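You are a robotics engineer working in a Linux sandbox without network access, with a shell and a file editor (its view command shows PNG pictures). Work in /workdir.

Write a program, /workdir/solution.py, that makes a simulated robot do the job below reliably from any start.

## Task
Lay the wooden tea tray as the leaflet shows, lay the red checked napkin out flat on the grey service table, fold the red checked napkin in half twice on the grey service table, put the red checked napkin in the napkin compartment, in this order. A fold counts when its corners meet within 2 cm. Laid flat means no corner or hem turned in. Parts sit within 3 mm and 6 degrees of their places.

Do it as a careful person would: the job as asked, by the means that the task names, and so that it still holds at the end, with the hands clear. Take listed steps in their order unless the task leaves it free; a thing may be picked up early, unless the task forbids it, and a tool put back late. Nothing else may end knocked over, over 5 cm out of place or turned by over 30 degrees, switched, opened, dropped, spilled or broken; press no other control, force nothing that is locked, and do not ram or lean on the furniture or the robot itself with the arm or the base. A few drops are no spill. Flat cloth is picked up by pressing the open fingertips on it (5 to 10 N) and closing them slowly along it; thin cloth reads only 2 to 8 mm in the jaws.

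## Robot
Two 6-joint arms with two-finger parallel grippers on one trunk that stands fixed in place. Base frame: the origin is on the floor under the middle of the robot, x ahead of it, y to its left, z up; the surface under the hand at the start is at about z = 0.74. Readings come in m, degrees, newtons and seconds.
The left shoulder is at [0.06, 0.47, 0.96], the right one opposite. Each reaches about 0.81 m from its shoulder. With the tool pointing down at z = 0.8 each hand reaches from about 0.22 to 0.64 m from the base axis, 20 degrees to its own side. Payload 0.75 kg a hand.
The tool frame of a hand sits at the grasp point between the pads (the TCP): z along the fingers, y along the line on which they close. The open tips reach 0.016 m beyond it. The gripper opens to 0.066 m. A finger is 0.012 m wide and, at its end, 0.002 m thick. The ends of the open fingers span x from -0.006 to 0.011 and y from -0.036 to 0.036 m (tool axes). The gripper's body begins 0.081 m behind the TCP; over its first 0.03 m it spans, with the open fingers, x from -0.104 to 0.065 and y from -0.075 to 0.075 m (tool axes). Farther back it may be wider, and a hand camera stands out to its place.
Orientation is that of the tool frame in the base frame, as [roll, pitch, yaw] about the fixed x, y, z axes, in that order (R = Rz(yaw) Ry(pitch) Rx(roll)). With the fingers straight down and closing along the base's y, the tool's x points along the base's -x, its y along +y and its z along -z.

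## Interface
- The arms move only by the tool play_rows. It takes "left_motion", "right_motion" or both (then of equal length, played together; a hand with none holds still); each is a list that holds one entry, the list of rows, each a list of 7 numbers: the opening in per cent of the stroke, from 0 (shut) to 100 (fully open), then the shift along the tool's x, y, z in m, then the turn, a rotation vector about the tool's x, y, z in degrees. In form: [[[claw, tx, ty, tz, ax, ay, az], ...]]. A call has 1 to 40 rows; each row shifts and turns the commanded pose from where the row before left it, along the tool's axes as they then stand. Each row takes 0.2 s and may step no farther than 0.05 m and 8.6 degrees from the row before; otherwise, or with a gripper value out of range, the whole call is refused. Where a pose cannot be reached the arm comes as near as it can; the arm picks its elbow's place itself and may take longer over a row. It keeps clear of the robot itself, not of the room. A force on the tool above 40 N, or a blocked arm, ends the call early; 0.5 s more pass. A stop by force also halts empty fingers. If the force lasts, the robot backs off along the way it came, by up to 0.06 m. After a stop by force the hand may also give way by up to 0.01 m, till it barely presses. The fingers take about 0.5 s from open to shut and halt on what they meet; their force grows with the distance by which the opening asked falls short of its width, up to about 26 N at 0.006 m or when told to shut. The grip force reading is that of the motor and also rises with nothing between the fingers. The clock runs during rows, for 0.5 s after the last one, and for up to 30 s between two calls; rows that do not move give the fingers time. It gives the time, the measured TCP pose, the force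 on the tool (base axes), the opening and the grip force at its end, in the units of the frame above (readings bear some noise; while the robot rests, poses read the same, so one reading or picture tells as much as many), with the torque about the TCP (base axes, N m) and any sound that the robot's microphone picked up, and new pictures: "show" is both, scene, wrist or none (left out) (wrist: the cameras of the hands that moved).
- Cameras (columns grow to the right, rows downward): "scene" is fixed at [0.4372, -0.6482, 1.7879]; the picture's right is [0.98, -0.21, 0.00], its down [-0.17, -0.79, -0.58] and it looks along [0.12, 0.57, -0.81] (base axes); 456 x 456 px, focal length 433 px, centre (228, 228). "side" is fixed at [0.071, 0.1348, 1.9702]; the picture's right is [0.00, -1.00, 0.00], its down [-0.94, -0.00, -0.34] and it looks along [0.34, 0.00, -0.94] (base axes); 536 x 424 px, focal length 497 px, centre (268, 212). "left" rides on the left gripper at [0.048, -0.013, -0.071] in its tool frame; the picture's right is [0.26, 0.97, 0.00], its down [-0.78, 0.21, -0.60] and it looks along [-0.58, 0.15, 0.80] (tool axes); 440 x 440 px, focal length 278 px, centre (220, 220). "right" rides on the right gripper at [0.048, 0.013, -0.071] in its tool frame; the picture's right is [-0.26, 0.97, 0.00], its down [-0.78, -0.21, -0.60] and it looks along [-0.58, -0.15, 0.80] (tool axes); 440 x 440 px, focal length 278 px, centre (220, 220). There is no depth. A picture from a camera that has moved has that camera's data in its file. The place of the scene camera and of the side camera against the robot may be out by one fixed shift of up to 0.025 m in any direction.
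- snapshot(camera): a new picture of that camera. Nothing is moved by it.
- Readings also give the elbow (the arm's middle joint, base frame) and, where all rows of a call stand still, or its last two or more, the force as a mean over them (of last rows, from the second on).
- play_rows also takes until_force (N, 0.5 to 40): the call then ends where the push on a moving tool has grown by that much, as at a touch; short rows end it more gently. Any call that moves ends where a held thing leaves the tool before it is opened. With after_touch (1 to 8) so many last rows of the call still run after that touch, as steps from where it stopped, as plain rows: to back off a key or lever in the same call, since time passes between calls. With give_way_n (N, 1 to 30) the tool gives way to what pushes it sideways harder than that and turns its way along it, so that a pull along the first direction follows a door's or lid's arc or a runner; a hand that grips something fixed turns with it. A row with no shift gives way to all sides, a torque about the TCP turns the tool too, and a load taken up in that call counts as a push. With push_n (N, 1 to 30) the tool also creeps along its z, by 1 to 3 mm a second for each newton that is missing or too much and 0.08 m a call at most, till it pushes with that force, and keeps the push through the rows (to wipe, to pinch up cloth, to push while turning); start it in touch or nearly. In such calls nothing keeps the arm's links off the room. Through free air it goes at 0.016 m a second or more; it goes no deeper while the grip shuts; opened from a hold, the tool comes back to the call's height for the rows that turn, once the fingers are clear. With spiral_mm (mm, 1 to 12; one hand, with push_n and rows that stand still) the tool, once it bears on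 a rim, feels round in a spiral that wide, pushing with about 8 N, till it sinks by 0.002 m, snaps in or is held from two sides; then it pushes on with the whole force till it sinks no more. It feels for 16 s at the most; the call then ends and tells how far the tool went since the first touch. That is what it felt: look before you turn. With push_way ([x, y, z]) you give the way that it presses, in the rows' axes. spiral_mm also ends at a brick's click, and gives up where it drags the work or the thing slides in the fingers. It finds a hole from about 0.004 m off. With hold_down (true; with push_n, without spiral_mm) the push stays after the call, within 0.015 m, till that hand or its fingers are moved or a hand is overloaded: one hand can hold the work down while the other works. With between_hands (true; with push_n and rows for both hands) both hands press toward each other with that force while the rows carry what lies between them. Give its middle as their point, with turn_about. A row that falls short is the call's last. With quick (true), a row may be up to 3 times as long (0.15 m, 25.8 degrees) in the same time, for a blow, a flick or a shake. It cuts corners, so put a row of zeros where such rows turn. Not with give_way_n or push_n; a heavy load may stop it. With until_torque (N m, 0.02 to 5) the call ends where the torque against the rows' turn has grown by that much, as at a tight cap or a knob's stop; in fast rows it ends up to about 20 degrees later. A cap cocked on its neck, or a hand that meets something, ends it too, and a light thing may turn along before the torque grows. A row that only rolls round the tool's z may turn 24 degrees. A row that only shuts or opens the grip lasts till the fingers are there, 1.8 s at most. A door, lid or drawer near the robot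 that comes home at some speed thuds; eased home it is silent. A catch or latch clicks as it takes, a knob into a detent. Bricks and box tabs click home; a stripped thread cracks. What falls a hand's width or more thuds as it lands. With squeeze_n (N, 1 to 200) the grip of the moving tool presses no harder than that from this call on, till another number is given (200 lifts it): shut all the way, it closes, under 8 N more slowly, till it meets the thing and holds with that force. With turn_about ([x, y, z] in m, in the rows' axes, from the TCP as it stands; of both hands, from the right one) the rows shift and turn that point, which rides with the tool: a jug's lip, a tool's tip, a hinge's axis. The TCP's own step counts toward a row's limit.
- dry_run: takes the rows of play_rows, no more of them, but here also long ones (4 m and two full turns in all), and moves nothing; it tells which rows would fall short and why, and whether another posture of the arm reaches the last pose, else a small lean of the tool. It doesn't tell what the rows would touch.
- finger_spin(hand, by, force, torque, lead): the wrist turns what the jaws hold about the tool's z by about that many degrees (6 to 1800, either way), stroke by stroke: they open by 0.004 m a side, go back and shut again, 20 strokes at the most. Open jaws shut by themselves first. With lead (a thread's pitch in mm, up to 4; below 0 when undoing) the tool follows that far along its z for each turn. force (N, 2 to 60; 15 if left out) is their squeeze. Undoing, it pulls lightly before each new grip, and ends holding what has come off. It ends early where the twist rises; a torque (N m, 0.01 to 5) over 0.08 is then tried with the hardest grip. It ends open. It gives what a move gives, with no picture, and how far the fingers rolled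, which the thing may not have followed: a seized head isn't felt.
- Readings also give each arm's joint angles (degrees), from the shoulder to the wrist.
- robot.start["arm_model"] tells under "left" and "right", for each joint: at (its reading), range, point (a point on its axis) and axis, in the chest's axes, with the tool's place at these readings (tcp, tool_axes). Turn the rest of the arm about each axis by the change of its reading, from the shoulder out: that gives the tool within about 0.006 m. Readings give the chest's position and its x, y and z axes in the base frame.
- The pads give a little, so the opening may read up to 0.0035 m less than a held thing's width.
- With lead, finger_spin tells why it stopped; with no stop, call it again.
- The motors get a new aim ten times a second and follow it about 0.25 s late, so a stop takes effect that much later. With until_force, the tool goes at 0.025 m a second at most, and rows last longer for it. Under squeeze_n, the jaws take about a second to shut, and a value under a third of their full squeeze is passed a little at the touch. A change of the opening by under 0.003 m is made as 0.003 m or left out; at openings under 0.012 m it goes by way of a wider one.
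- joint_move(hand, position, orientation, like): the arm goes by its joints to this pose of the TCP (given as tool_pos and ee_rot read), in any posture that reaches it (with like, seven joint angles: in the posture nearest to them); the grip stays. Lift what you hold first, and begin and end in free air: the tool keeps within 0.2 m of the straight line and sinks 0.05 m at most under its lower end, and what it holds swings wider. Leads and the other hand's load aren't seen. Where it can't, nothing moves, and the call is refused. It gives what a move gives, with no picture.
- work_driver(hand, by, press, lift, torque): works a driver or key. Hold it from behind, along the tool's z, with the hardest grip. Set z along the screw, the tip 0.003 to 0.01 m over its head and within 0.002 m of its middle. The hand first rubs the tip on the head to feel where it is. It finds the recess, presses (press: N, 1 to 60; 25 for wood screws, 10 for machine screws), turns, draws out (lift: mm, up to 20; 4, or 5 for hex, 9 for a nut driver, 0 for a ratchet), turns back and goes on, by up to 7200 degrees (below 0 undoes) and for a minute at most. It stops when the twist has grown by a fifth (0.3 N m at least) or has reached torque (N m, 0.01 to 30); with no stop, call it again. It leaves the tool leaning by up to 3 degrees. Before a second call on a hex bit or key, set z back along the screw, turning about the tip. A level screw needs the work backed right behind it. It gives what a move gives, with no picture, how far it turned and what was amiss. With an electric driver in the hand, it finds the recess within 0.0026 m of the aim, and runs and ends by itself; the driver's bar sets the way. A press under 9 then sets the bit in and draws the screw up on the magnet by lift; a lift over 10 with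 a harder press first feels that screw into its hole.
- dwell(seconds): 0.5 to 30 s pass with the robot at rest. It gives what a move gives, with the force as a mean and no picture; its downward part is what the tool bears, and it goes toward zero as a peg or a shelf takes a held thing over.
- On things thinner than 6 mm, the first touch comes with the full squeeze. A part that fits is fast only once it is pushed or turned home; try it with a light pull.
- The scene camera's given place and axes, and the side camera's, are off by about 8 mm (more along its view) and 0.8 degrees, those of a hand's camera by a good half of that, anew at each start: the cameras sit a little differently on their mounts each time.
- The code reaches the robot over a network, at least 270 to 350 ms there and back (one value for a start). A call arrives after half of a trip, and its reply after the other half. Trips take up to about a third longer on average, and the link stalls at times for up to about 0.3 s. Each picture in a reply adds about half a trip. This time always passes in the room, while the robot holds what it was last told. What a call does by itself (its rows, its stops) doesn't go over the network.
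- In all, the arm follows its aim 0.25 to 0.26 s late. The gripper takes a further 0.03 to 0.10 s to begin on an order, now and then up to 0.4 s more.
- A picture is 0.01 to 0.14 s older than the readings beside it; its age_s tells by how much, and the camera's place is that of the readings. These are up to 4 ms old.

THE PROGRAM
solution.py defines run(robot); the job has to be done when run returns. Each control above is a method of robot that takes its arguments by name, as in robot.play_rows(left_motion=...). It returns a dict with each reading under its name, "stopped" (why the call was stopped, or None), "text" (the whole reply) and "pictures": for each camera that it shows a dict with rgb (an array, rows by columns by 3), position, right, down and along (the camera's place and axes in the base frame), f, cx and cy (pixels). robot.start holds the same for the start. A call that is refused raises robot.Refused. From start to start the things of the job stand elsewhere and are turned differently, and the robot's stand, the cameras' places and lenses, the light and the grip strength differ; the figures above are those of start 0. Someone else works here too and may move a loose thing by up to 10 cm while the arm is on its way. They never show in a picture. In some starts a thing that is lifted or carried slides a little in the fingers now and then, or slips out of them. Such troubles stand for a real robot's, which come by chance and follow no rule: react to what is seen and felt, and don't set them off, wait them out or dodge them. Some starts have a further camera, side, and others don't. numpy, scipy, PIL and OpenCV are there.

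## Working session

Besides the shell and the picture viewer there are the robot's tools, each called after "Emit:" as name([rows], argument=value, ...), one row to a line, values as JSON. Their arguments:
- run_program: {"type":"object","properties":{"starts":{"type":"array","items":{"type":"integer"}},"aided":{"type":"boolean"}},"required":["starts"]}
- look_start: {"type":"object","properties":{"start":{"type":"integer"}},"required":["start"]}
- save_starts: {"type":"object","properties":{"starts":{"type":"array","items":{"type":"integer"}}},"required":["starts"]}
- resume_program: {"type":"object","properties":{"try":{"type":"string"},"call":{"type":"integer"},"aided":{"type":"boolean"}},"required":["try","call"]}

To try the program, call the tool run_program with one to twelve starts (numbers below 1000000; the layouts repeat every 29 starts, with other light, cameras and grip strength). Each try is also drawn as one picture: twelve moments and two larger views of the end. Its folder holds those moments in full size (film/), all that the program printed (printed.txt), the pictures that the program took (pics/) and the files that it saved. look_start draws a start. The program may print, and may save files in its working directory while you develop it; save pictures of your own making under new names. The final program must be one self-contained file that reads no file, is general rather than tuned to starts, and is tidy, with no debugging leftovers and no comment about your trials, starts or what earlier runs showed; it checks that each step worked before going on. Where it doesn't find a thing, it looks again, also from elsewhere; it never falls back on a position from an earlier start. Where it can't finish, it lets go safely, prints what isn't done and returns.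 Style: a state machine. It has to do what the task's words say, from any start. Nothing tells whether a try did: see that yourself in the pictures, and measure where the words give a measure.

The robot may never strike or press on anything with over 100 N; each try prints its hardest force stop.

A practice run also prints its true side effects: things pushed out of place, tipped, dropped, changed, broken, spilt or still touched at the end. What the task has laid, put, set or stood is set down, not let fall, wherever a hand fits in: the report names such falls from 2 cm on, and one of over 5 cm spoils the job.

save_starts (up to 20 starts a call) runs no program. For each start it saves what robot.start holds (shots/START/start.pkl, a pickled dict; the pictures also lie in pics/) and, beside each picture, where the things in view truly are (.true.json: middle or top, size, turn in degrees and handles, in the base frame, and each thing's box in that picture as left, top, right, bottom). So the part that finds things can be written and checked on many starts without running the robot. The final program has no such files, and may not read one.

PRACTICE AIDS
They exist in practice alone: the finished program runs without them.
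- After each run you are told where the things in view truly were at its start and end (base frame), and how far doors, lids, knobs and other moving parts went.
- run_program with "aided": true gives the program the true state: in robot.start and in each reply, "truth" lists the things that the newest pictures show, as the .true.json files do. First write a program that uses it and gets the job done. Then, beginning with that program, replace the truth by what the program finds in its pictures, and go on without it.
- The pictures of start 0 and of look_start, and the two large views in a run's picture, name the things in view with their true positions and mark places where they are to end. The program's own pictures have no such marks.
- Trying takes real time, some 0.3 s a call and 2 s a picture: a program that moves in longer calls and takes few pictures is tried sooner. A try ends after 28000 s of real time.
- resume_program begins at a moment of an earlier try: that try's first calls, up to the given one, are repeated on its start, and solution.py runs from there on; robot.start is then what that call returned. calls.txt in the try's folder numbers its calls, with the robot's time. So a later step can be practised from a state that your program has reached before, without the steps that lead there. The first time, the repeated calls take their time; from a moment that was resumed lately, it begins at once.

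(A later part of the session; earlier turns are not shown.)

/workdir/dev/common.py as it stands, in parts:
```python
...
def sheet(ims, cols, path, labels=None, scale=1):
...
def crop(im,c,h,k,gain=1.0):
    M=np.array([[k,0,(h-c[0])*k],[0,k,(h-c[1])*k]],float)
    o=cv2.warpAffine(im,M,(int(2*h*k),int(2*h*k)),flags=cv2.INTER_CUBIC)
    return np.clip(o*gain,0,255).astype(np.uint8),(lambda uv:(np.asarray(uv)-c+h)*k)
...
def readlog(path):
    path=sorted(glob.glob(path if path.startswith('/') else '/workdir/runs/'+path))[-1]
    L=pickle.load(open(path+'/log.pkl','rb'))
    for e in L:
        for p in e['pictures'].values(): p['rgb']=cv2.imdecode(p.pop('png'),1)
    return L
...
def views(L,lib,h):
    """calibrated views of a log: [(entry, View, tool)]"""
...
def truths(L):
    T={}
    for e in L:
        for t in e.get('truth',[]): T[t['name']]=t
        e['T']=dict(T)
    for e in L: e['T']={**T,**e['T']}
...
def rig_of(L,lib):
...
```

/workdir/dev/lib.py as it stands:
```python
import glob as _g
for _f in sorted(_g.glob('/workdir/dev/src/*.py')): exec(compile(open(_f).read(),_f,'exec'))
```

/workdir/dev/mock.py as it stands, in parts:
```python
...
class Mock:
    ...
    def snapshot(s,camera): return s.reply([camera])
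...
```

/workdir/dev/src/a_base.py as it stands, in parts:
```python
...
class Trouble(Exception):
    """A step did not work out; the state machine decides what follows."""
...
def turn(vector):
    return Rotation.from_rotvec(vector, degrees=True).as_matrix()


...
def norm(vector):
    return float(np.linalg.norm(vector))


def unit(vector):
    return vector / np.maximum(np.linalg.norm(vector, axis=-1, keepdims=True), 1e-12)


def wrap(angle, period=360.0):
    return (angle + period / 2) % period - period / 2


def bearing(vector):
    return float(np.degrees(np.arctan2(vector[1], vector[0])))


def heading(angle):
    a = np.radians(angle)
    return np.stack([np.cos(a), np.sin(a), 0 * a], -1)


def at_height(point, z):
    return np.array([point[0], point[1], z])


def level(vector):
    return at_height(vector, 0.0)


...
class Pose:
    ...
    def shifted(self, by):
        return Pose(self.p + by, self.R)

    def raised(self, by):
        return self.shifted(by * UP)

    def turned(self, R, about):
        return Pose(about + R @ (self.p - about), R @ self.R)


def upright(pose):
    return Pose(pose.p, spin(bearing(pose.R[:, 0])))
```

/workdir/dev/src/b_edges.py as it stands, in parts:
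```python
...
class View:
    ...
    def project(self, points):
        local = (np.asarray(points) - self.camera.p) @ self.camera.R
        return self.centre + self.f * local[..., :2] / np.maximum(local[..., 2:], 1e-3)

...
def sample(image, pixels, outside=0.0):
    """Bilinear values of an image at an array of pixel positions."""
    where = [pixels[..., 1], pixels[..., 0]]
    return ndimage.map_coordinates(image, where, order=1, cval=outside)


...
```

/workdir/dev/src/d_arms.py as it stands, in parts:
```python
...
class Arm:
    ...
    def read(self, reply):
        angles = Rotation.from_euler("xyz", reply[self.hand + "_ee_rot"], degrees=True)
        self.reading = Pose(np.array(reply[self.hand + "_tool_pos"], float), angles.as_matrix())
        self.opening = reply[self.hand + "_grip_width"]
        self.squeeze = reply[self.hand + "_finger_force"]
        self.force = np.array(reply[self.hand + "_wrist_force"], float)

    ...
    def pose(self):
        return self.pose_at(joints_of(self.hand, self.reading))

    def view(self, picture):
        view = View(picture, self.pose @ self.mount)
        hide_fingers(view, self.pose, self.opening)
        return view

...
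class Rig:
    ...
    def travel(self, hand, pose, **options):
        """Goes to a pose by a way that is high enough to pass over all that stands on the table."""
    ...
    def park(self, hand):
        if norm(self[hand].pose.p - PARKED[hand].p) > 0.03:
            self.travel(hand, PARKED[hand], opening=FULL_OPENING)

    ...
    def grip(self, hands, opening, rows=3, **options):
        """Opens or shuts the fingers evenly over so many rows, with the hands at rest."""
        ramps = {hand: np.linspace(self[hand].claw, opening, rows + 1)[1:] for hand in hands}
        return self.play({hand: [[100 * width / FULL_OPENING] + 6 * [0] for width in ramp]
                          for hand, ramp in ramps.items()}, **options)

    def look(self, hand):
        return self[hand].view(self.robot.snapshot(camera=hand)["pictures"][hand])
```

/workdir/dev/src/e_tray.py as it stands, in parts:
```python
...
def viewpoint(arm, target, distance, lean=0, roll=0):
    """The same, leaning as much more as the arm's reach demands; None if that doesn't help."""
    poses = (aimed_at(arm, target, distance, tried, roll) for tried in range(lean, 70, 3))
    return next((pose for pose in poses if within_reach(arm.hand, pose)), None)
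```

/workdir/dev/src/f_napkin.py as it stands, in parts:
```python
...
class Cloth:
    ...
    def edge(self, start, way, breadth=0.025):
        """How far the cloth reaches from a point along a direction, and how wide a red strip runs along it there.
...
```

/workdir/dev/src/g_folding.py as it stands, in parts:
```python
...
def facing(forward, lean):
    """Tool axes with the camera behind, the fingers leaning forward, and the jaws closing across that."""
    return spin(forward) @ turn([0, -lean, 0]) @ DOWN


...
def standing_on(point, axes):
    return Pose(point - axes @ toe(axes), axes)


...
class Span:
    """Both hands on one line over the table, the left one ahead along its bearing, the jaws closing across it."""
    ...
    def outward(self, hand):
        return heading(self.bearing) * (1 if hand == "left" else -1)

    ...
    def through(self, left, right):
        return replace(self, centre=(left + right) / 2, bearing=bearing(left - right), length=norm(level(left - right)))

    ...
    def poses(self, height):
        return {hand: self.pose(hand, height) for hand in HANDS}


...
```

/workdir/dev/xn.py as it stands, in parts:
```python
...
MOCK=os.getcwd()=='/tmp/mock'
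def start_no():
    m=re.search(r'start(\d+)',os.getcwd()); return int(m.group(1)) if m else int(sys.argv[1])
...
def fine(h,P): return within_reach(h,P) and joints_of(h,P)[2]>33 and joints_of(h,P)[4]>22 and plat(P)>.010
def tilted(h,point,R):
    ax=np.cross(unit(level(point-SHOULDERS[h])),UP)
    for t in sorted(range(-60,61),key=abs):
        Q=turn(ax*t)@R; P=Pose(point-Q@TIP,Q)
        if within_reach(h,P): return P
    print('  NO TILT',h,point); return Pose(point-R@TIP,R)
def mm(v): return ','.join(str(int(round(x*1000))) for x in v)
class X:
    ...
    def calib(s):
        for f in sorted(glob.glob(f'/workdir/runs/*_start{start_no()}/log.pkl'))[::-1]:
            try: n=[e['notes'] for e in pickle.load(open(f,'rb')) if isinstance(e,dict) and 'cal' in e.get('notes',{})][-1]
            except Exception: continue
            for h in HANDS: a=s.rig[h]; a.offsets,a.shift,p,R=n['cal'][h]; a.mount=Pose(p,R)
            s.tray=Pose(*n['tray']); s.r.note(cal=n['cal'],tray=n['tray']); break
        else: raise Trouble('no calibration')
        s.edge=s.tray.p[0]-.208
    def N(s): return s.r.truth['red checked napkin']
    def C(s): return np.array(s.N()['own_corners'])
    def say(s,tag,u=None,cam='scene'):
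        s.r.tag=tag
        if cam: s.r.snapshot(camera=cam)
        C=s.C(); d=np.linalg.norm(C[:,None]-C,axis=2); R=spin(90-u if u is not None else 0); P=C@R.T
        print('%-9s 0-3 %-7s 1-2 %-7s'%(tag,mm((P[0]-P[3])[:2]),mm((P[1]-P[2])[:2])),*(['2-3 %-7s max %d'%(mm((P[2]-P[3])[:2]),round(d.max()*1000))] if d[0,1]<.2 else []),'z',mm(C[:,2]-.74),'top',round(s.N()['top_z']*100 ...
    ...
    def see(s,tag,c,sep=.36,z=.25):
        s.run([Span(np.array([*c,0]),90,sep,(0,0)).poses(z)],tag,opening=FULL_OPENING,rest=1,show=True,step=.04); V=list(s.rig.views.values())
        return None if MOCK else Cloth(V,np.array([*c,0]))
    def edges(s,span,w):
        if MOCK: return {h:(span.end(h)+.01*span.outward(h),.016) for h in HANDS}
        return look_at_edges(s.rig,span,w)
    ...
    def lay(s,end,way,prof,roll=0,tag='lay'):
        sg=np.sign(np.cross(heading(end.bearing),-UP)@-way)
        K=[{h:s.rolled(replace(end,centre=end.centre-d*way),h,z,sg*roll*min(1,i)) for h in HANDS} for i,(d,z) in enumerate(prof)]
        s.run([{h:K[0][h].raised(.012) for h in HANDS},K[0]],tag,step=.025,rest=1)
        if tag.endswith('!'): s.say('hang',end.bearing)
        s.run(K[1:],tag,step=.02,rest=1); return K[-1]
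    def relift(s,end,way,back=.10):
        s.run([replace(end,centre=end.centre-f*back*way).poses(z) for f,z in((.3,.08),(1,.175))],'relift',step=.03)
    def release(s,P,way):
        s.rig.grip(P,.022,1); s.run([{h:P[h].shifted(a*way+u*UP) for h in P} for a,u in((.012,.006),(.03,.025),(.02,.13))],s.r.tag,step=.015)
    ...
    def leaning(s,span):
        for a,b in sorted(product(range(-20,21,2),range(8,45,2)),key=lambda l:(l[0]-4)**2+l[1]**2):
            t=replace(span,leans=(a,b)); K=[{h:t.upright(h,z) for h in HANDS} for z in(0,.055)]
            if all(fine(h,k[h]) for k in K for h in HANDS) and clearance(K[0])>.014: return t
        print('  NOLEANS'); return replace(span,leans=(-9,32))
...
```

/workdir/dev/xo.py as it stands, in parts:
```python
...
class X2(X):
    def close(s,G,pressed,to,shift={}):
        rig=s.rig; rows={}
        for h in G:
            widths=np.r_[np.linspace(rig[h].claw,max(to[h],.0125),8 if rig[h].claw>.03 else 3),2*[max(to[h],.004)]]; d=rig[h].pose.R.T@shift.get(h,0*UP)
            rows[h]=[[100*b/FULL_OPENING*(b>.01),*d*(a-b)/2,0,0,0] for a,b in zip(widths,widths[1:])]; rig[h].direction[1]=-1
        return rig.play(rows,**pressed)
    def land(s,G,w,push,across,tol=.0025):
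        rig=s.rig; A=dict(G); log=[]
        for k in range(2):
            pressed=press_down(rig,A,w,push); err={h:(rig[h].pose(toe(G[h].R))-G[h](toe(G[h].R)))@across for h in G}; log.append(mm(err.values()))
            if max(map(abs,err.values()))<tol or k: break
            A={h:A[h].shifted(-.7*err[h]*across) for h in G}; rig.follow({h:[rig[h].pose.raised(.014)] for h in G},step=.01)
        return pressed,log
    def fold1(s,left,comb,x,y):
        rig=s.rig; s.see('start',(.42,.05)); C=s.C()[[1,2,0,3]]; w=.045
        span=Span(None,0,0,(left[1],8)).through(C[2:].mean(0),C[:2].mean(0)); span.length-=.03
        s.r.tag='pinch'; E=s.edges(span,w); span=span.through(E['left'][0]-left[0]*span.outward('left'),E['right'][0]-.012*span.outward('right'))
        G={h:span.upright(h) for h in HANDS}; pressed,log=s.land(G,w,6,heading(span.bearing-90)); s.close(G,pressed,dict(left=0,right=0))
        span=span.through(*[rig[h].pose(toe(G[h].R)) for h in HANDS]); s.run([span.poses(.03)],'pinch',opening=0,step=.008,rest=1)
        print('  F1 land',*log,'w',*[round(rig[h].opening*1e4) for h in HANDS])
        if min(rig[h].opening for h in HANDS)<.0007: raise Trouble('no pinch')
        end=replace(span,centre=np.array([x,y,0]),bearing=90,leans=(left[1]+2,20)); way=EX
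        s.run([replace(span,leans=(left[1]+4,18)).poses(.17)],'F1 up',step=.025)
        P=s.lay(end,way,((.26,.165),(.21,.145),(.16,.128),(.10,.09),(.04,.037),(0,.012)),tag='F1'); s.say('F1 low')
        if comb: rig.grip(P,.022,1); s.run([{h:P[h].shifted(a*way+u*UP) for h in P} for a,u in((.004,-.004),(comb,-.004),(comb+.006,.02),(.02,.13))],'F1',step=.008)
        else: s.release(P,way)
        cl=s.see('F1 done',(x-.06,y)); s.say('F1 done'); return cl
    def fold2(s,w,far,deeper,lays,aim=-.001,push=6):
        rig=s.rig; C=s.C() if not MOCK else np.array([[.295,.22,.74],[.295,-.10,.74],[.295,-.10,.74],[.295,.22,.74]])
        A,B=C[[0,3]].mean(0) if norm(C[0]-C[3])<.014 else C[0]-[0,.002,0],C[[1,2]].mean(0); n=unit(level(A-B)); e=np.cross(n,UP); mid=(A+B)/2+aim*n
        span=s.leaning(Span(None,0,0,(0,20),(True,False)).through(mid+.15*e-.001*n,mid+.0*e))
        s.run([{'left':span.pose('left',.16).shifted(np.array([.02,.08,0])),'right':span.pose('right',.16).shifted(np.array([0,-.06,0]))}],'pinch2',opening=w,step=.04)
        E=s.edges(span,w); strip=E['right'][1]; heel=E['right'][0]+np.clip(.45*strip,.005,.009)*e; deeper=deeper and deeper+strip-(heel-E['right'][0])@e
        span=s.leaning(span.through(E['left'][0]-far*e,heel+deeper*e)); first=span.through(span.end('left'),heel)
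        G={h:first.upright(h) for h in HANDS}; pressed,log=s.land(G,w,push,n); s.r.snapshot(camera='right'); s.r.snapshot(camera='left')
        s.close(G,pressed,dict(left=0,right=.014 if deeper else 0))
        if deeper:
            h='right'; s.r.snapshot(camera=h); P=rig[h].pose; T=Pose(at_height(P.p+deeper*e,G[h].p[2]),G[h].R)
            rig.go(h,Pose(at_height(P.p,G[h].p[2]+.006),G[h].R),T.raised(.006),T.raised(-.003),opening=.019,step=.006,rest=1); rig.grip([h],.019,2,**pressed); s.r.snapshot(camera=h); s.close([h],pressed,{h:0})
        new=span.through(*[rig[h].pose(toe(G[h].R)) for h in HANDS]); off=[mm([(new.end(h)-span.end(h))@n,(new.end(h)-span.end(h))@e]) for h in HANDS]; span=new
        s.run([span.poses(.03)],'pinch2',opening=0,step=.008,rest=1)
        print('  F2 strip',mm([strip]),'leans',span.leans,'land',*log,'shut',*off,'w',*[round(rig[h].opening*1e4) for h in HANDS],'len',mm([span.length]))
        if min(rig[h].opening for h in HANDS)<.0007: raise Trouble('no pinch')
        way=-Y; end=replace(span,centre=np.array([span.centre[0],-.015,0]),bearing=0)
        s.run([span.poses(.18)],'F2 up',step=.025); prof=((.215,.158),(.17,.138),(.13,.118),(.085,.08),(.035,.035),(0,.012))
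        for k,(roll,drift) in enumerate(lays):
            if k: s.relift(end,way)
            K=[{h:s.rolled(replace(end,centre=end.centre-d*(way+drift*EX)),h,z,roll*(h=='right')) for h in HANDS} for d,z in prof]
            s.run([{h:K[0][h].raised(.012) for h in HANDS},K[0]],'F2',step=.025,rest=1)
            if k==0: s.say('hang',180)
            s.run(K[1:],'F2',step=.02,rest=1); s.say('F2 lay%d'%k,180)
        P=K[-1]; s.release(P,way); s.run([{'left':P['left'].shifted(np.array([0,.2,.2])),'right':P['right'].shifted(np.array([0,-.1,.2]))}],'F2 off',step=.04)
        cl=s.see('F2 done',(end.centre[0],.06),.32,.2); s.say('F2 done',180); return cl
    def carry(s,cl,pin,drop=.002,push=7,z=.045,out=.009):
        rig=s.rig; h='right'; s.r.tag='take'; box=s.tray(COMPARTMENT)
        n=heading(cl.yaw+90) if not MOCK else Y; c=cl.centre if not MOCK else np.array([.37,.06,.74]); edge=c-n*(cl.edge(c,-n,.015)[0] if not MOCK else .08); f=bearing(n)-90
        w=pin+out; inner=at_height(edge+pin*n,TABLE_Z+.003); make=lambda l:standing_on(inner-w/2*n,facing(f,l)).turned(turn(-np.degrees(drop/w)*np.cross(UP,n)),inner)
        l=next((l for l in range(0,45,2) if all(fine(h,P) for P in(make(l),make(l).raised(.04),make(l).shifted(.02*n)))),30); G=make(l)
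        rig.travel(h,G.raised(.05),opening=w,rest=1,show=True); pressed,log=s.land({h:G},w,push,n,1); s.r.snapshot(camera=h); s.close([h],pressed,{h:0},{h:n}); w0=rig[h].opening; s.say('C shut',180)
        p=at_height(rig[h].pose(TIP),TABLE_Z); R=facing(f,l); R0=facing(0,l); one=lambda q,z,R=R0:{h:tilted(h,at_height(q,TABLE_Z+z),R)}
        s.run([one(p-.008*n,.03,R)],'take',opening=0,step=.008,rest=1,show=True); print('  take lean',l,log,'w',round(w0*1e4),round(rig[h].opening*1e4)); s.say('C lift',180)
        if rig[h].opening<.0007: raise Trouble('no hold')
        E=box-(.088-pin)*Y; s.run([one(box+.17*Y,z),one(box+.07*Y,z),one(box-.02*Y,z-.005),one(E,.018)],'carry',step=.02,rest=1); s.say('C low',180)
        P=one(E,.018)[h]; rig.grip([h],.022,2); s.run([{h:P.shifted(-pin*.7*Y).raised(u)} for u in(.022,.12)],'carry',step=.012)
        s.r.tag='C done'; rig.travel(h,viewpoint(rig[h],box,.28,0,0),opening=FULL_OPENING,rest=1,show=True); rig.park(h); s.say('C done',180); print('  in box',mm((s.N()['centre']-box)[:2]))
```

View /workdir/view/a.png

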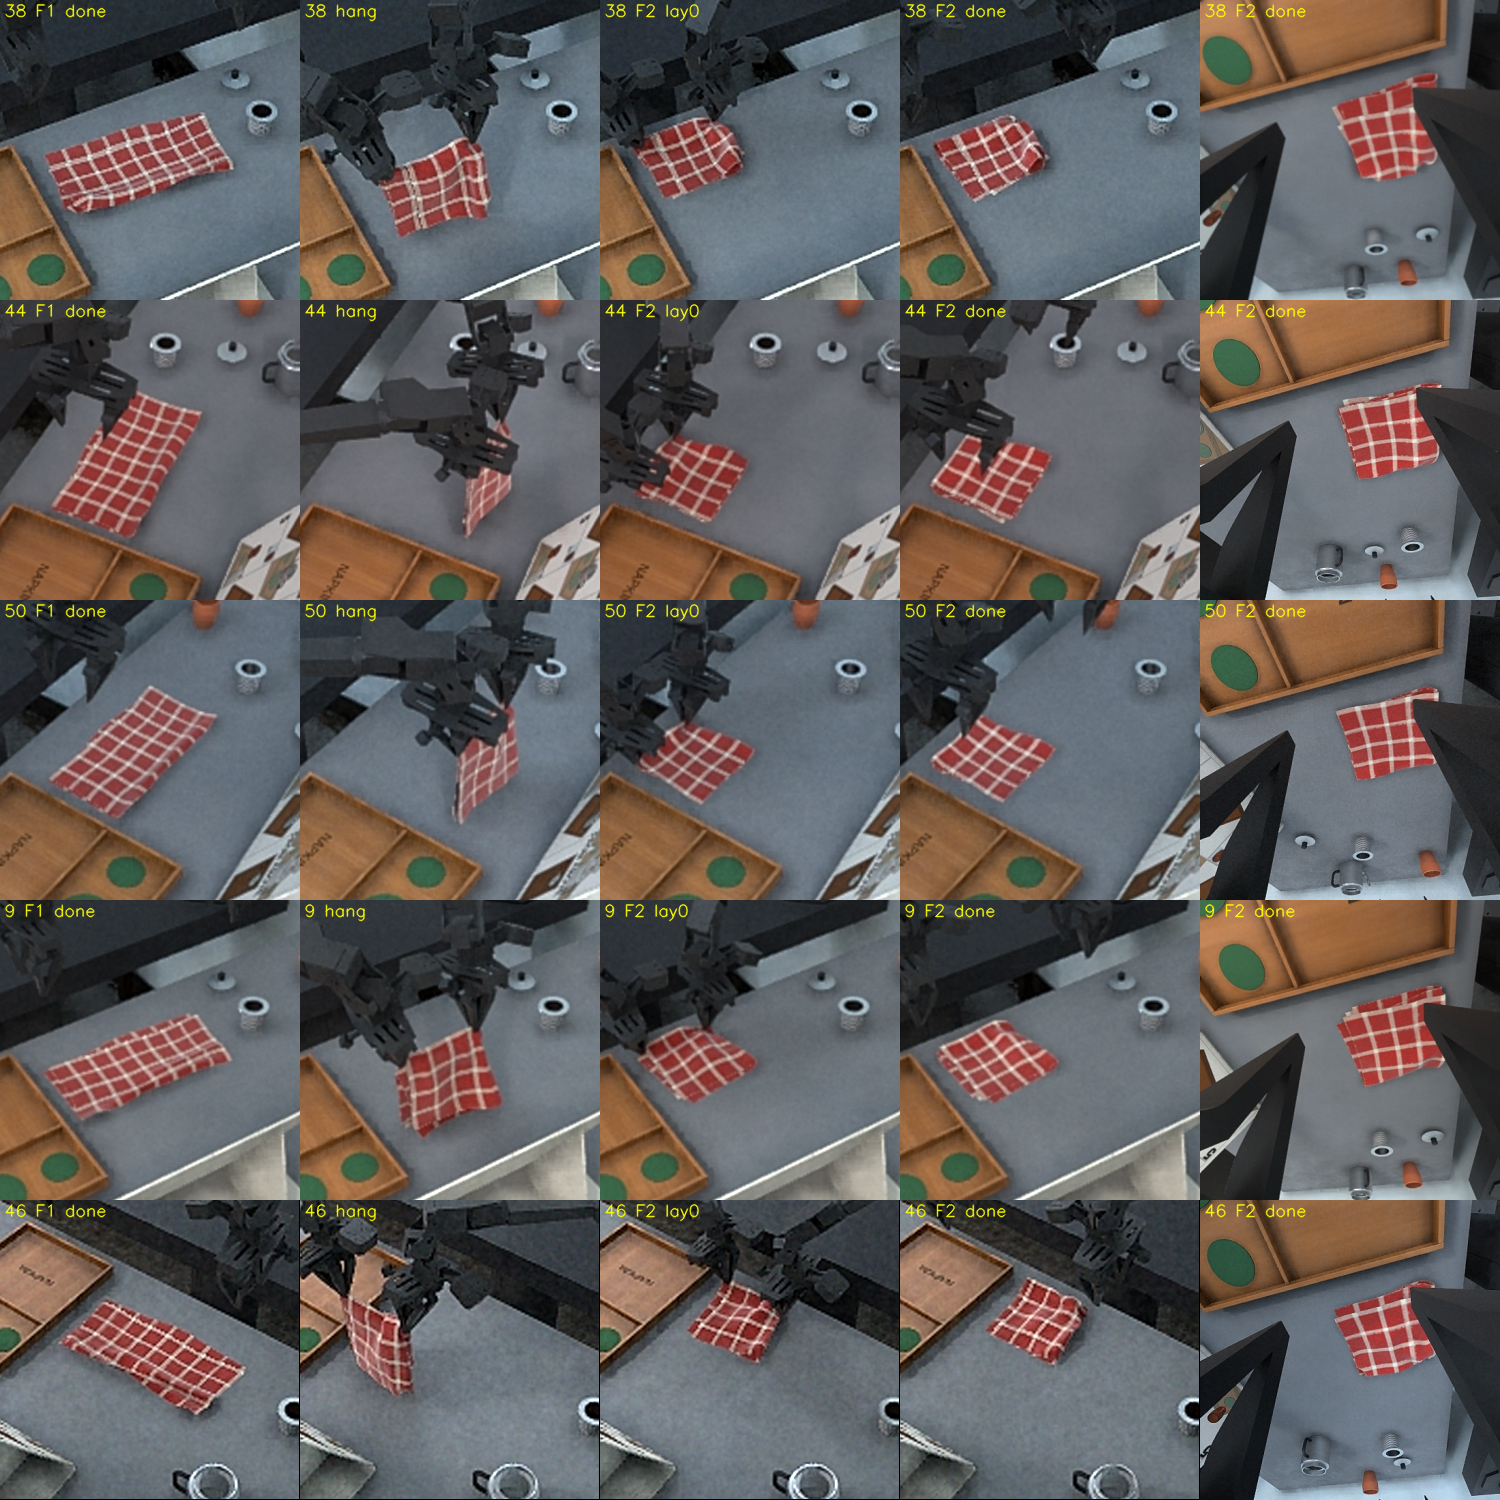

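```bash
cd /workdir/dev; cat > t_p2.py <<'E'
import sys
from common import *
ims=[];lab=[]
for s in sys.argv[3:]:
    L=readlog(f'{sys.argv[1]}_start{s}'); h=sys.argv[2]
    es=[e for e in L if e['tag'] in('pinch2','hang','F2 up') and h in e['pictures']][:4]
    for k in range(4):
        if k>=len(es): ims.append(np.zeros((10,10,3),np.uint8)); lab.append(''); continue
        im=es[k]['pictures'][h]['rgb']; im=crop(im,np.array([220,200]),150,1.25)[0]; ims.append(np.clip(im*(110/im.mean())**.7,0,255).astype(np.uint8)); lab.append(f'{s} w{es[k][h+"_grip_width"]*1000:.0f}')
sheet(ims,4,'/workdir/view/a.png',lab)
E
python3 t_p2.py 024 right 50 15 44 54
```

```text
(no output)
```

View /workdir/view/a.png

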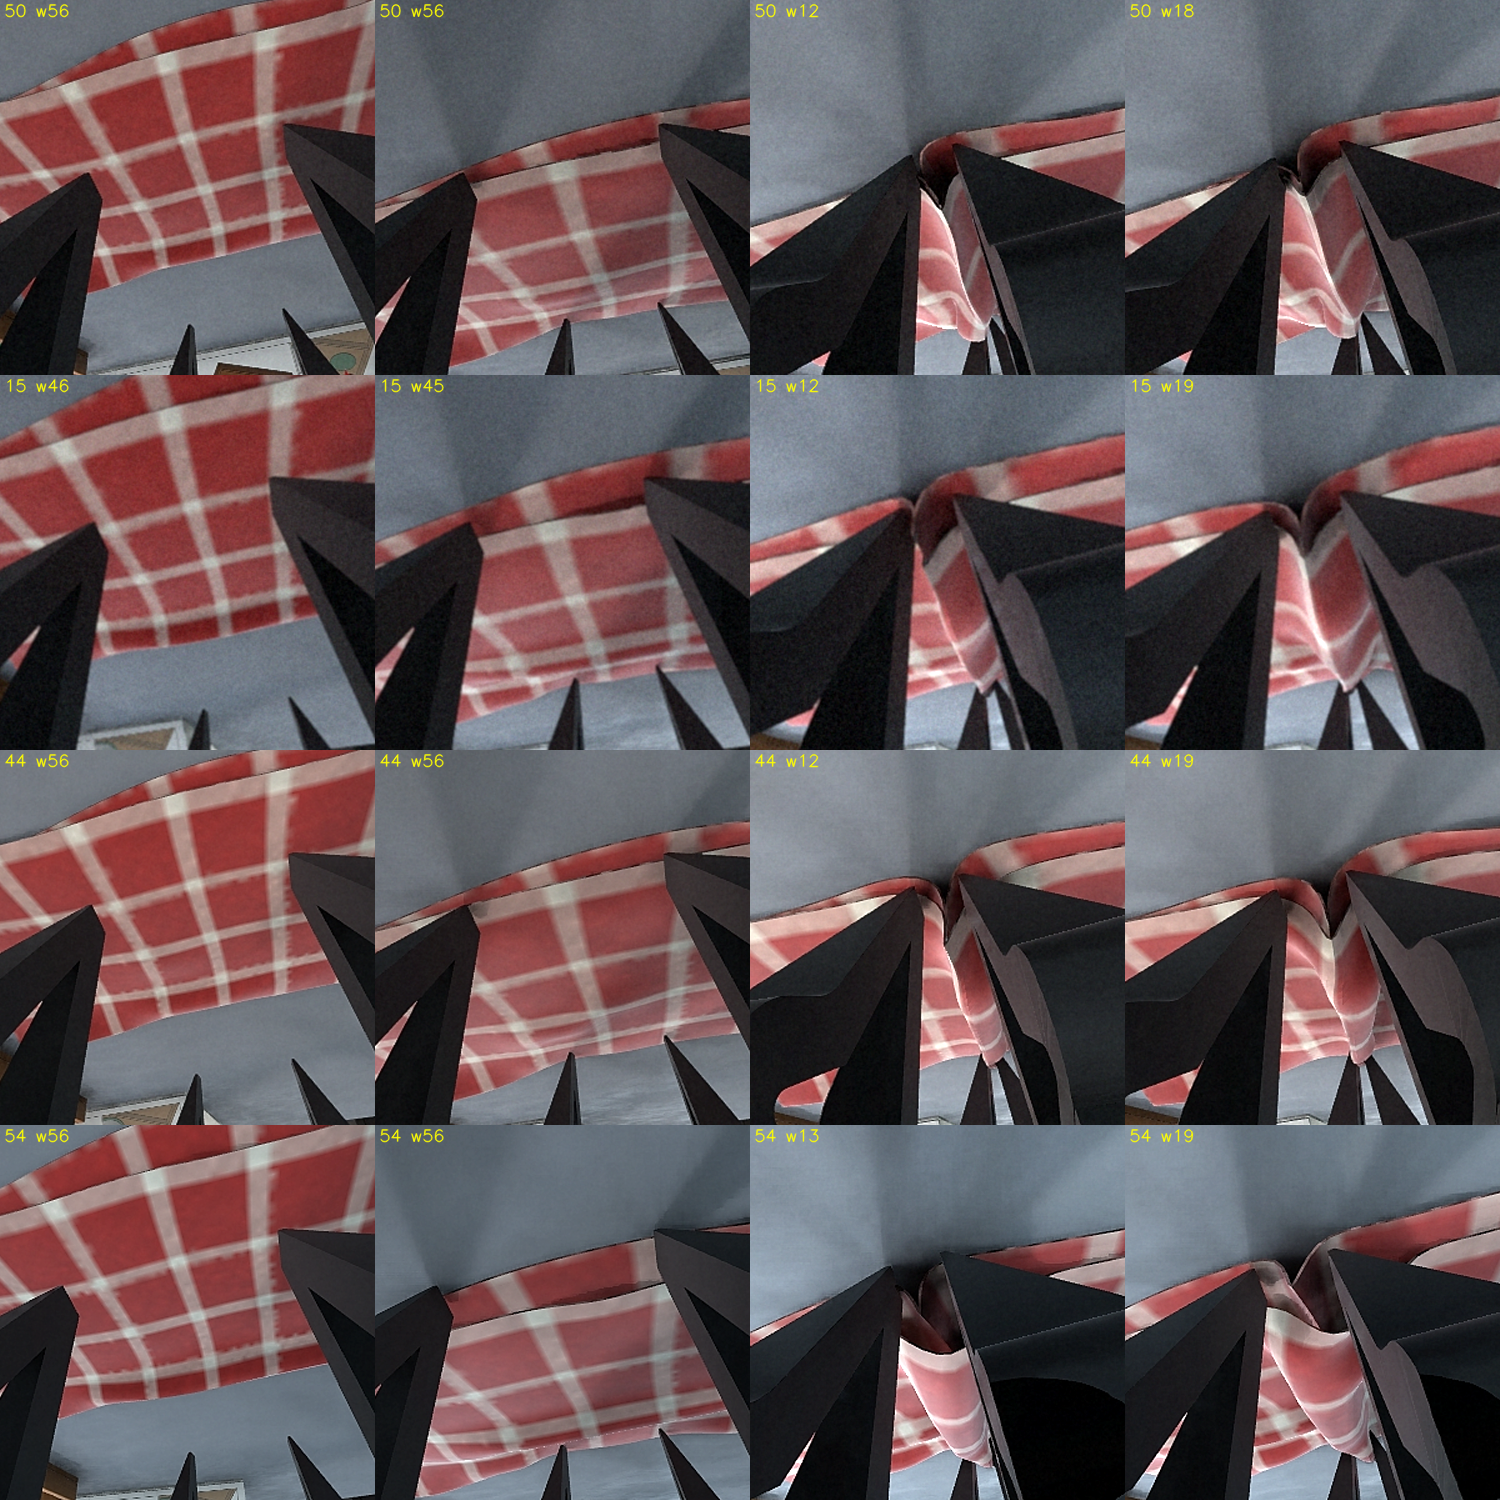

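```bash
cd /workdir/dev; cat mock.py mk.py | head -60; cat src/b_edges.py | sed -n 1,60p
```

```text
"""Smoke test: perfect arms, start pictures only."""
import sys, runpy, os, copy
from common import *
from scipy.spatial.transform import Rotation as Rot
import lib as B
class Refused(Exception): pass
class Mock:
    Refused=Refused
    def __init__(s,k):
        k%=29; s.start=load(k); s.start["truth"]=list(truth(k).values()); s.s=dict(s.start); s.n=0
        s.dir={h:np.zeros(6) for h in('left','right')}
    def reply(s,cams):
        r={k:v for k,v in s.s.items() if k!='arm_model'}; r['pictures']={c:s.start['pictures'][c] for c in cams}; r['text']='time'; s.n+=1
        assert s.n<3000
        return r
    def play_rows(s,left_motion=None,right_motion=None,show='none',**kw):
        import json; json.dumps([left_motion,right_motion,kw]); moved=[]
        if left_motion and right_motion: assert len(left_motion[0])==len(right_motion[0])
        for h,m in(('left',left_motion),('right',right_motion)):
            if not m: continue
            moved.append(h); assert 1<=len(m[0])<=40,len(m[0])
            p=np.array(s.s[h+'_tool_pos']); R=Rot.from_euler('xyz',s.s[h+'_ee_rot'],degrees=True)
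            j=B.joints_of(h,B.Pose(p,R.as_matrix())); c=B.pose_of(h,j+B.joint_lag(j,s.dir[h]))
            for r in m[0]:
                assert 0<=r[0]<=100 and np.linalg.norm(r[1:4])<=0.05 and np.linalg.norm(r[4:])<=8.6,r
                c=c@B.Pose(np.array(r[1:4]),B.turn(r[4:])); cj=B.joints_of(h,c); k=cj
                for _ in range(3): lo,hi=cj-B.joint_lag(k,np.ones(6)),cj-B.joint_lag(k,-np.ones(6)); k=np.clip(j,lo,hi)
                j=k; s.dir[h]=1-2*(j-lo)/(hi-lo)
            P=B.pose_of(h,j); p,R=P.p,Rot.from_matrix(P.R)
            s.s[h+'_tool_pos']=list(p); s.s[h+'_ee_rot']=list(R.as_euler('xyz',degrees=True)); s.s[h+'_grip_width']=max(r[0]*0.00066,0.002)
        s.s['time']+=0.2*len(m[0] if m else left_motion[0])+0.8
        return s.reply({'none':[],'wrist':moved,'both':moved+['scene'],'scene':['scene']}[show])
    def snapshot(s,camera): return s.reply([camera])
    def dwell(s,seconds): return s.reply([])
    def joint_move(s,hand,position,orientation,like=None):
        s.s[hand+'_tool_pos']=list(position); s.s[hand+'_ee_rot']=list(orientation); return s.reply([])
os.makedirs('/tmp/mock',exist_ok=True); os.chdir('/tmp/mock')
m=Mock(int(sys.argv[1]) if len(sys.argv)>1 else 0); runpy.run_path('/workdir/solution.py')['run'](m); print('calls',m.n,'time',m.s['time'])
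"""mk.py exp.py : solution.py = a dev stub that runs an experiment file"""
import sys
open('/workdir/solution.py','w').write("import sys; sys.path.insert(0,'/workdir/dev')\nfrom lib import *\n"+open(sys.argv[1]).read()+"\nfrom harness import wrap as hwrap\nrun=hwrap(run)\n")


# ---------------------------------------------------------------- pictures and edge models

LIGHT, GREEN, WARM = 0, 1, 2


class View:
    """A picture with the pose of its camera (x right, y down, z along the view)."""

    def __init__(self, picture, camera=None):
        axes = np.stack([picture[k] for k in ("right", "down", "along")], 1)
        self.camera = camera or Pose(np.array(picture["position"], float), axes)
        self.picture, self.rgb = picture, picture["rgb"]
        self.f = picture["f"]
        self.centre = np.array([picture["cx"], picture["cy"]]) - 0.5
        self.clear = np.ones(self.rgb.shape[:2], np.float32)
        r, g, b = np.moveaxis(cv2.GaussianBlur(self.rgb.astype(np.float32), (0, 0), 0.7), 2, 0)
        total = r + g + b
        scale = max(float(np.percentile(total, 70)), 60.0)
        self.channels = [total / scale, 3 * (g - r) / scale, 3 * (r - b) / scale]

    def project(self, points):
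        local = (np.asarray(points) - self.camera.p) @ self.camera.R
        return self.centre + self.f * local[..., :2] / np.maximum(local[..., 2:], 1e-3)

    def on_plane(self, pixels, z):
        flat = (np.asarray(pixels, float) - self.centre) / self.f
        rays = np.concatenate([flat, np.ones_like(flat[..., :1])], -1) @ self.camera.R.T
        return self.camera.p + rays * (z - self.camera.p[2]) / np.minimum(rays[..., 2:], -1e-3)

    def sees(self, points):
        return sample(self.clear, self.project(points)) > 0.99


def sample(image, pixels, outside=0.0):
    """Bilinear values of an image at an array of pixel positions."""
    where = [pixels[..., 1], pixels[..., 0]]
    return ndimage.map_coordinates(image, where, order=1, cval=outside)


@dataclass
class Outline:
    """Points on a thing's edges; a channel rises (sign 1), falls (-1) or does either (0) along `across`."""
    points: np.ndarray
    along: np.ndarray
    across: np.ndarray
    sign: np.ndarray
    channel: np.ndarray

    def __add__(self, other):
        return Outline(*(np.concatenate(pair) for pair in zip(vars(self).values(), vars(other).values())))

    def __getitem__(self, chosen):
        return Outline(*(values[chosen] for values in vars(self).values()))


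def ring(radius, z, sign, channel=LIGHT, centre=(0.0, 0.0), count=60):
    angles = np.arange(count) * 360.0 / count
    return Outline(at_height(centre, z) + radius * heading(angles), heading(angles + 90), heading(angles),
```

```bash
cd /workdir/dev; cat > xr.py <<'E'
"""napkin experiments: pinches aimed by the middle stripe"""
from xo import *
def stripe_at(view,point,inward,band,z=TABLE_Z+.002):
    """offset of the nearest pale stripe's middle, to the left of `inward`"""
    left=np.cross(UP,inward); a=np.arange(-.024,.0241,.00025); b=np.linspace(*band,9)[:,None,None]
    px=view.project(at_height(point,z)+a[:,None]*left+b*inward); rgb=np.log(view.rgb.astype(np.float32)+4)
    pale=sample(rgb[...,1]-rgb[...,0],px); ok=sample(view.clear,px)>.99
    prof=np.where(ok.any(0),(pale*ok).sum(0)/np.maximum(ok.sum(0),1),np.median(pale))
    k=np.r_[-np.ones(16),np.ones(32),-np.ones(16)]/32; sc=np.convolve(np.pad(prof,32,'edge'),k,'same')[32:-32]; i=20+np.argmax(sc[20:-20])
    return a[i],sc[i]
class X3(X2):
    def aim(s,span,w,bands,sides):
        """per hand: outer edge point on the material midline, strip"""
        E=s.edges(span,w); out={}
        for h in HANDS:
            p,strip=E[h]; inw=-span.outward(h); lo,hi=bands[h]; extra=strip if sides[h][1] else 0
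            d,q=(0,1) if MOCK else stripe_at(s.rig.views[h] if h in s.rig.views else s.rig.look(h),p,inw,(lo+extra,hi+extra))
            out[h]=p+d*np.cross(UP,inw)+.004*sides[h][0],strip,q
        return out
    def seen(s,h,G,inw,band,side):
        if MOCK: return 0
        p=s.rig[h].pose(toe(G.R)); d,q=stripe_at(s.rig.look(h),p,inw,band); return -(d*np.cross(UP,inw)+.004*side)@side
    def fold1(s,x,y,w=.045,shift=0):
        rig=s.rig; C=s.C()[[1,2,0,3]]
        span=Span(None,0,0,(0,8)).through(C[2:].mean(0),C[:2].mean(0)); span.length-=.03; near=heading(span.bearing+90)
        s.run([span.poses(.2)],'pinch',opening=w,step=.045)
        E=s.aim(span,w,dict(left=(.01,.018),right=(.004,.016)),{h:(near,0) for h in HANDS})
        geo=[mm([(E[h][0]-span.end(h))@near]) for h in HANDS]
        span=span.through(E['left'][0]-.006*span.outward('left')+shift*near,E['right'][0]-.012*span.outward('right')+shift*near)
        G={h:span.upright(h) for h in HANDS}; pressed,log=s.land(G,w,6,near); off=[s.seen(h,G[h],-span.outward(h),b,near) for h,b in zip(HANDS,((.004,.012),(-.008,.004)))]
        s.close(G,pressed,dict(left=0,right=0))
        span=span.through(*[rig[h].pose(toe(G[h].R)) for h in HANDS]); s.run([span.poses(.03)],'pinch',opening=0,step=.01)
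        print('  F1 geo',*geo,'land',*log,'seen',mm(off),'w',*[round(rig[h].opening*1e4) for h in HANDS])
        if min(rig[h].opening for h in HANDS)<.0007: raise Trouble('no pinch')
        end=replace(span,centre=np.array([x,y,0]),bearing=90,leans=(2,20)); way=EX
        s.run([replace(span,leans=(4,18)).poses(.17)],'F1 up',step=.025)
        P=s.lay(end,way,((.26,.165),(.21,.145),(.16,.128),(.10,.09),(.04,.037),(0,.012)),tag='F1')
        s.release(P,way); s.say('F1 done')
    def fold2(s,w,far,heel,head,end_at,rolls,push=6,bias=(0,0)):
        rig=s.rig; C=s.C() if not MOCK else np.array([[.295,.22,.74],[.295,-.10,.74],[.295,-.10,.74],[.295,.22,.74]])
        A,B=C[[0,3]].mean(0),C[[1,2]].mean(0); n=unit(level(A-B)); e=np.cross(n,UP); mid=(A+B)/2
        span=s.leaning(Span(None,0,0,(0,20),(True,False)).through(mid+.15*e,mid+.0*e))
        s.run([{'left':span.pose('left',.16).shifted(np.array([.02,.08,0])),'right':span.pose('right',.16).shifted(np.array([0,-.06,0]))}],'pinch2',opening=w[0],step=.04)
        E=s.aim(span,w[0],dict(left=(.012,.026),right=(.011,.02)),dict(left=(n,0),right=(n,1))); strip=E['right'][1]
        geo=[mm([(E[h][0]-mid)@n]) for h in HANDS]
        span=s.leaning(span.through(E['left'][0]-far*e+bias[0]*n,E['right'][0]+(strip+heel)*e+bias[1]*n))
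        G={h:span.upright(h) for h in HANDS}; pressed,log=s.land(G,w[0],push,n,.002)
        off=[s.seen('left',G['left'],-e,(.006,.02),n),s.seen('right',G['right'],e,(.011-heel,.02-heel),n)]; along=[(rig[h].pose(toe(G[h].R))-span.end(h))@e for h in HANDS]
        s.close(G,pressed,dict(left=0,right=0)); s.r.snapshot(camera='right')
        new=span.through(*[rig[h].pose(toe(G[h].R)) for h in HANDS]); sh=[(new.end(h)-span.end(h))@n for h in HANDS]; span=new
        s.run([span.poses(.03)],'pinch2',opening=0,step=.01,show=True)
        print('  F2 strip',mm([strip]),'leans',span.leans,'geo',*geo,'land',*log,'seen',mm(off),'along',mm(along),'shut',mm(sh),'w',*[round(rig[h].opening*1e4) for h in HANDS])
        if min(rig[h].opening for h in HANDS)<.0007: raise Trouble('no pinch')
        way=heading(head); end=replace(span,centre=np.array([*end_at,0]),bearing=head-90); prof=((.215,.158),(.17,.138),(.13,.118),(.085,.08),(.035,.035),(0,.012))
        top=end.centre-.215*way
        s.run([span.poses(.18)]+[replace(span,centre=span.centre+f*(level(top-span.centre)),bearing=span.bearing+f*(end.bearing-span.bearing)).poses(.18) for f in(.25,.5,.75)],'F2 up',step=.025)
        for k,roll in enumerate(rolls):
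            if k: s.relift(end,way)
            P=s.lay(end,way,prof,roll,'F2'+'!'*(k==0)); s.say('F2 lay%d'%k,end.bearing)
        s.release(P,way); s.run([{'left':P['left'].shifted(np.array([0,.15,.2])),'right':P['right'].shifted(np.array([0,-.05,.2]))}],'F2 off',step=.04)
        cl=s.see('F2 done',(end.centre-.08*way)[:2],.32,.2); s.say('F2 done',end.bearing); return cl,head
    def carry(s,cl,head,pin,drop=.002,push=7,z=.045,out=.009,trail=.11):
        rig=s.rig; h='right'; s.r.tag='take'; box=s.tray(COMPARTMENT)
        if not MOCK: head+=wrap(cl.yaw-head,90)
        n=-heading(head); c=cl.centre if not MOCK else np.array([.41,.08,.74]); edge=c-n*(cl.edge(c,-n,.015)[0] if not MOCK else .08); f=wrap(head+90)
        w=pin+out; inner=at_height(edge+pin*n,TABLE_Z+.003); make=lambda l:standing_on(inner-w/2*n,facing(f,l)).turned(turn(-np.degrees(drop/w)*np.cross(UP,n)),inner)
        l=next((l for l in sorted(range(-44,45,2),key=abs) if all(fine(h,P) for P in(make(l),make(l).raised(.04),make(l).shifted(.02*n)))),None)
        if l is None: raise Trouble('no reach for take')
        G=make(l); rig.travel(h,G.raised(.05),opening=w,rest=1,show=True); pressed,log=s.land({h:G},w,push,n,1); s.close([h],pressed,{h:0},{h:n}); w0=rig[h].opening; s.say('C shut',head-90)
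        p=at_height(rig[h].pose(TIP),TABLE_Z); one=lambda q,z,t,l=0:{h:tilted(h,at_height(q,TABLE_Z+z),facing(t+90,l))}
        s.run([one(p-.008*n,.03,head,l)],'take',opening=0,step=.008,rest=1); print('  take lean',l,log,'w',round(w0*1e4),round(rig[h].opening*1e4)); s.say('C lift',head-90)
        if rig[h].opening<.0007: raise Trouble('no hold')
        E=box-(.088-pin)*Y; p=p-.008*n; K=[]; t=head; l0=l
        for q,zz in((box+.19*Y,z),(box+.07*Y,z),(box-.02*Y,z-.005),(E,.018)):
            m=int(norm(level(q-p))/.02)+1; d=level(q-p)/m; z0=K and zl or .03
            for i in range(m):
                t+=np.degrees(np.sin(np.radians(bearing(d)-t))*norm(d)/trail); p=p+d; l*=.8; zl=z0+(zz-z0)*(i+1)/m; K.append(one(p,zl,t,l))
            if len(K)==m: first=m
        s.run(K[:first],'carry',step=.025); s.say('C turn',t-90); s.run(K[first:],'carry',step=.025,rest=1); s.say('C low',180)
        P=K[-1][h]; rig.grip([h],.022,2); s.run([{h:P.shifted(-pin*.7*Y).raised(u)} for u in(.022,.12)],'carry',step=.012)
        s.r.tag='C done'; rig.travel(h,viewpoint(rig[h],box,.28,0,0),opening=FULL_OPENING,rest=1,show=True); s.say('C done',180); print('  in box',mm((s.N()['centre']-box)[:2]),'t %.0f'%t)
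E
cat > e3.py <<'E'
from xr import X3,start_no,MOCK
STARTS=[8,9,15,17,21,25,37,38,44,46,50,54]
def run(robot):
    s=X3(robot); s.calib(); k=STARTS.index(start_no())
    heel=(-.002,.002,.006)[k%3]; w=(.046,.054)[k//3%2]; far=(.006,.014)[k%2]; head=(180,215)[k//6]
    print('heel',heel,'w',w,'far',far,'head',head,'tray',s.tray.p)
    s.fold1(max(.44,s.edge+.18),.06)
    cl,head=s.fold2((w,w),far,heel,head,(min(.33,s.tray.p[0]-.1),.10) if head==180 else (.345,.0),[15])
    s.rig.park('left'); s.carry(cl,head,.026)
E
cat > t_st.py <<'E'
from common import *
import lib as B, sys
sys.argv=['x','8']
from xr import stripe_at
for s in (8,9,15,17,21,25,37,38,44,46,50,54):
    L=readlog(f'024_start{s}'); truths(L); rig=rig_of(L,vars(B)); out=[]
    e=[e for e in L if e['tag']=='pinch' and 'left' in e['pictures']][0]; C=np.array(e['T']['red checked napkin']['own_corners'])
    for h,m,o,band in (('left',C[[0,3]].mean(0),C[[1,2]].mean(0),(.02,.028)),('right',C[[1,2]].mean(0),C[[0,3]].mean(0),(-.004,.008))):
        a=rig[h]; a.read(e); v=a.view(e['pictures'][h]); d,q=stripe_at(v,m,B.unit(o-m),band); out+=[round(d*1000*(1 if h=='left' else -1)-4,1),round(q,2)]
    e=[e for e in L if e['tag']=='pinch2' and 'left' in e['pictures']][0]; C=np.array(e['T']['red checked napkin']['own_corners']); m=C[:2].mean(0); n=B.unit(B.level(C[0]-C[1])); x=np.cross(n,B.UP)
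    for h,p,inw,band in (('left',m+.16*x,-x,(.012,.026)),('right',m,x,(.022,.031)),('right',m,x,(0.002,.008))):
        a=rig[h]; a.read(e); v=a.view(e['pictures'][h]); d,q=stripe_at(v,p,inw,band); out+=[round(d*1000*(-1 if h=='left' else 1)+4,1),round(q,2)]
    print(s,*[float(o) for o in out])
E
python3 t_st.py; python3 mk.py e3.py; python3 mock.py 8; cat /tmp/mock/out.txt; python3 mock.py 50;  cat /tmp/mock/out.txt
```

```text
8 2.0 0.64 -2.0 0.62 -4.0 0.49 -2.0 0.58 -2.0 0.22
9 1.0 0.67 -2.0 0.63 -4.5 0.56 -2.0 0.59 -4.7 0.16
15 0.5 0.69 -1.8 0.65 -7.5 0.54 -3.2 0.61 -3.5 0.31
17 2.8 0.68 0.7 0.6 -5.0 0.47 0.3 0.61 -2.2 0.2
21 -0.7 0.66 -0.3 0.69 -6.0 0.54 -3.0 0.62 -5.2 0.32
25 -1.5 0.7 -1.5 0.65 -10.5 0.58 -5.0 0.59 -8.7 0.19
37 0.0 0.67 1.2 0.65 -5.3 0.52 -0.7 0.6 -11.0 0.24
38 0.5 0.67 1.5 0.65 -5.8 0.51 0.0 0.57 -1.7 0.64
44 1.5 0.62 -0.5 0.66 -6.5 0.59 -2.7 0.59 -5.5 0.52
46 3.3 0.66 2.0 0.69 -3.5 0.44 0.3 0.64 -3.2 0.66
50 1.0 0.64 0.7 0.7 -3.8 0.63 -3.2 0.63 -8.0 0.34
54 -1.0 0.64 -1.0 0.68 -10.0 0.53 -4.5 0.62 -6.7 0.39
  in box 115,386 t 268 | real 1
calls 60 time 120.00000000000001
heel -0.002 w 0.046 far 0.006 head 180 tray [ 0.387 -0.305  0.74 ]
  F1 geo 4 4 land 2,3 -1,-3 seen 0,0 w 20 20
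F1 done   0-3 -322,-18 1-2 -322,-18 z 1,1,4,1 top 5 open 1.0 w 220 220 t38
  F2 strip 16 leans (4, 16) geo 4 4 land 1,-2 1,-1 seen 0,0 along -1,-1 shut 1,-1 w 20 20
hang      0-3 -322,-18 1-2 -322,-18 z 1,1,4,1 top 5 open 1.0 w 20 20 t66
F2 lay0   0-3 -322,-18 1-2 -322,-18 z 1,1,4,1 top 5 open 1.0 w 20 20 t71
F2 done   0-3 -322,-18 1-2 -322,-18 z 1,1,4,1 top 5 open 1.0 w 660 660 t83
C shut    0-3 -322,-18 1-2 -322,-18 z 1,1,4,1 top 5 open 1.0 w 660 20 t103
  take lean -14 ['-2'] w 20 20
C lift    0-3 -322,-18 1-2 -322,-18 z 1,1,4,1 top 5 open 1.0 w 660 20 t105
C turn    0-3 -28,321 1-2 -28,321 z 1,1,4,1 top 5 open 1.0 w 660 20 t109
C low     0-3 -18,322 1-2 -18,322 z 1,1,4,1 top 5 open 1.0 w 660 20 t113
C done    0-3 -18,322 1-2 -18,322 z 1,1,4,1 top 5 open 1.0 w 660 660 t120
  in box 115,386 t 268
  in box 82,384 t 269 | real 1
calls 56 time 124.2
heel 0.002 w 0.054 far 0.006 head 215 tray [ 0.44  -0.257  0.74 ]
  F1 geo 4 4 land 1,1 seen 0,0 w 20 20
F1 done   0-3 -323,-9 1-2 -323,-8 z 1,1,1,1 top 2 open 1.0 w 220 220 t31
  F2 strip 16 leans (6, 16) geo 4 4 land 0,-2 2,-1 seen 0,0 along -1,-1 shut 2,-1 w 20 20
hang      0-3 -270,178 1-2 -269,179 z 1,1,1,1 top 2 open 1.0 w 20 20 t61
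F2 lay0   0-3 -270,178 1-2 -269,179 z 1,1,1,1 top 2 open 1.0 w 20 20 t77
F2 done   0-3 -270,178 1-2 -269,179 z 1,1,1,1 top 2 open 1.0 w 660 660 t89
C shut    0-3 -270,178 1-2 -269,179 z 1,1,1,1 top 2 open 1.0 w 660 20 t108
  take lean -10 ['-7'] w 20 20
C lift    0-3 -270,178 1-2 -269,179 z 1,1,1,1 top 2 open 1.0 w 660 20 t111
C turn    0-3 -15,323 1-2 -14,323 z 1,1,1,1 top 2 open 1.0 w 660 20 t113
C low     0-3 -9,323  1-2 -8,323  z 1,1,1,1 top 2 open 1.0 w 660 20 t117
C done    0-3 -9,323  1-2 -8,323  z 1,1,1,1 top 2 open 1.0 w 660 660 t124
  in box 82,384 t 269
```

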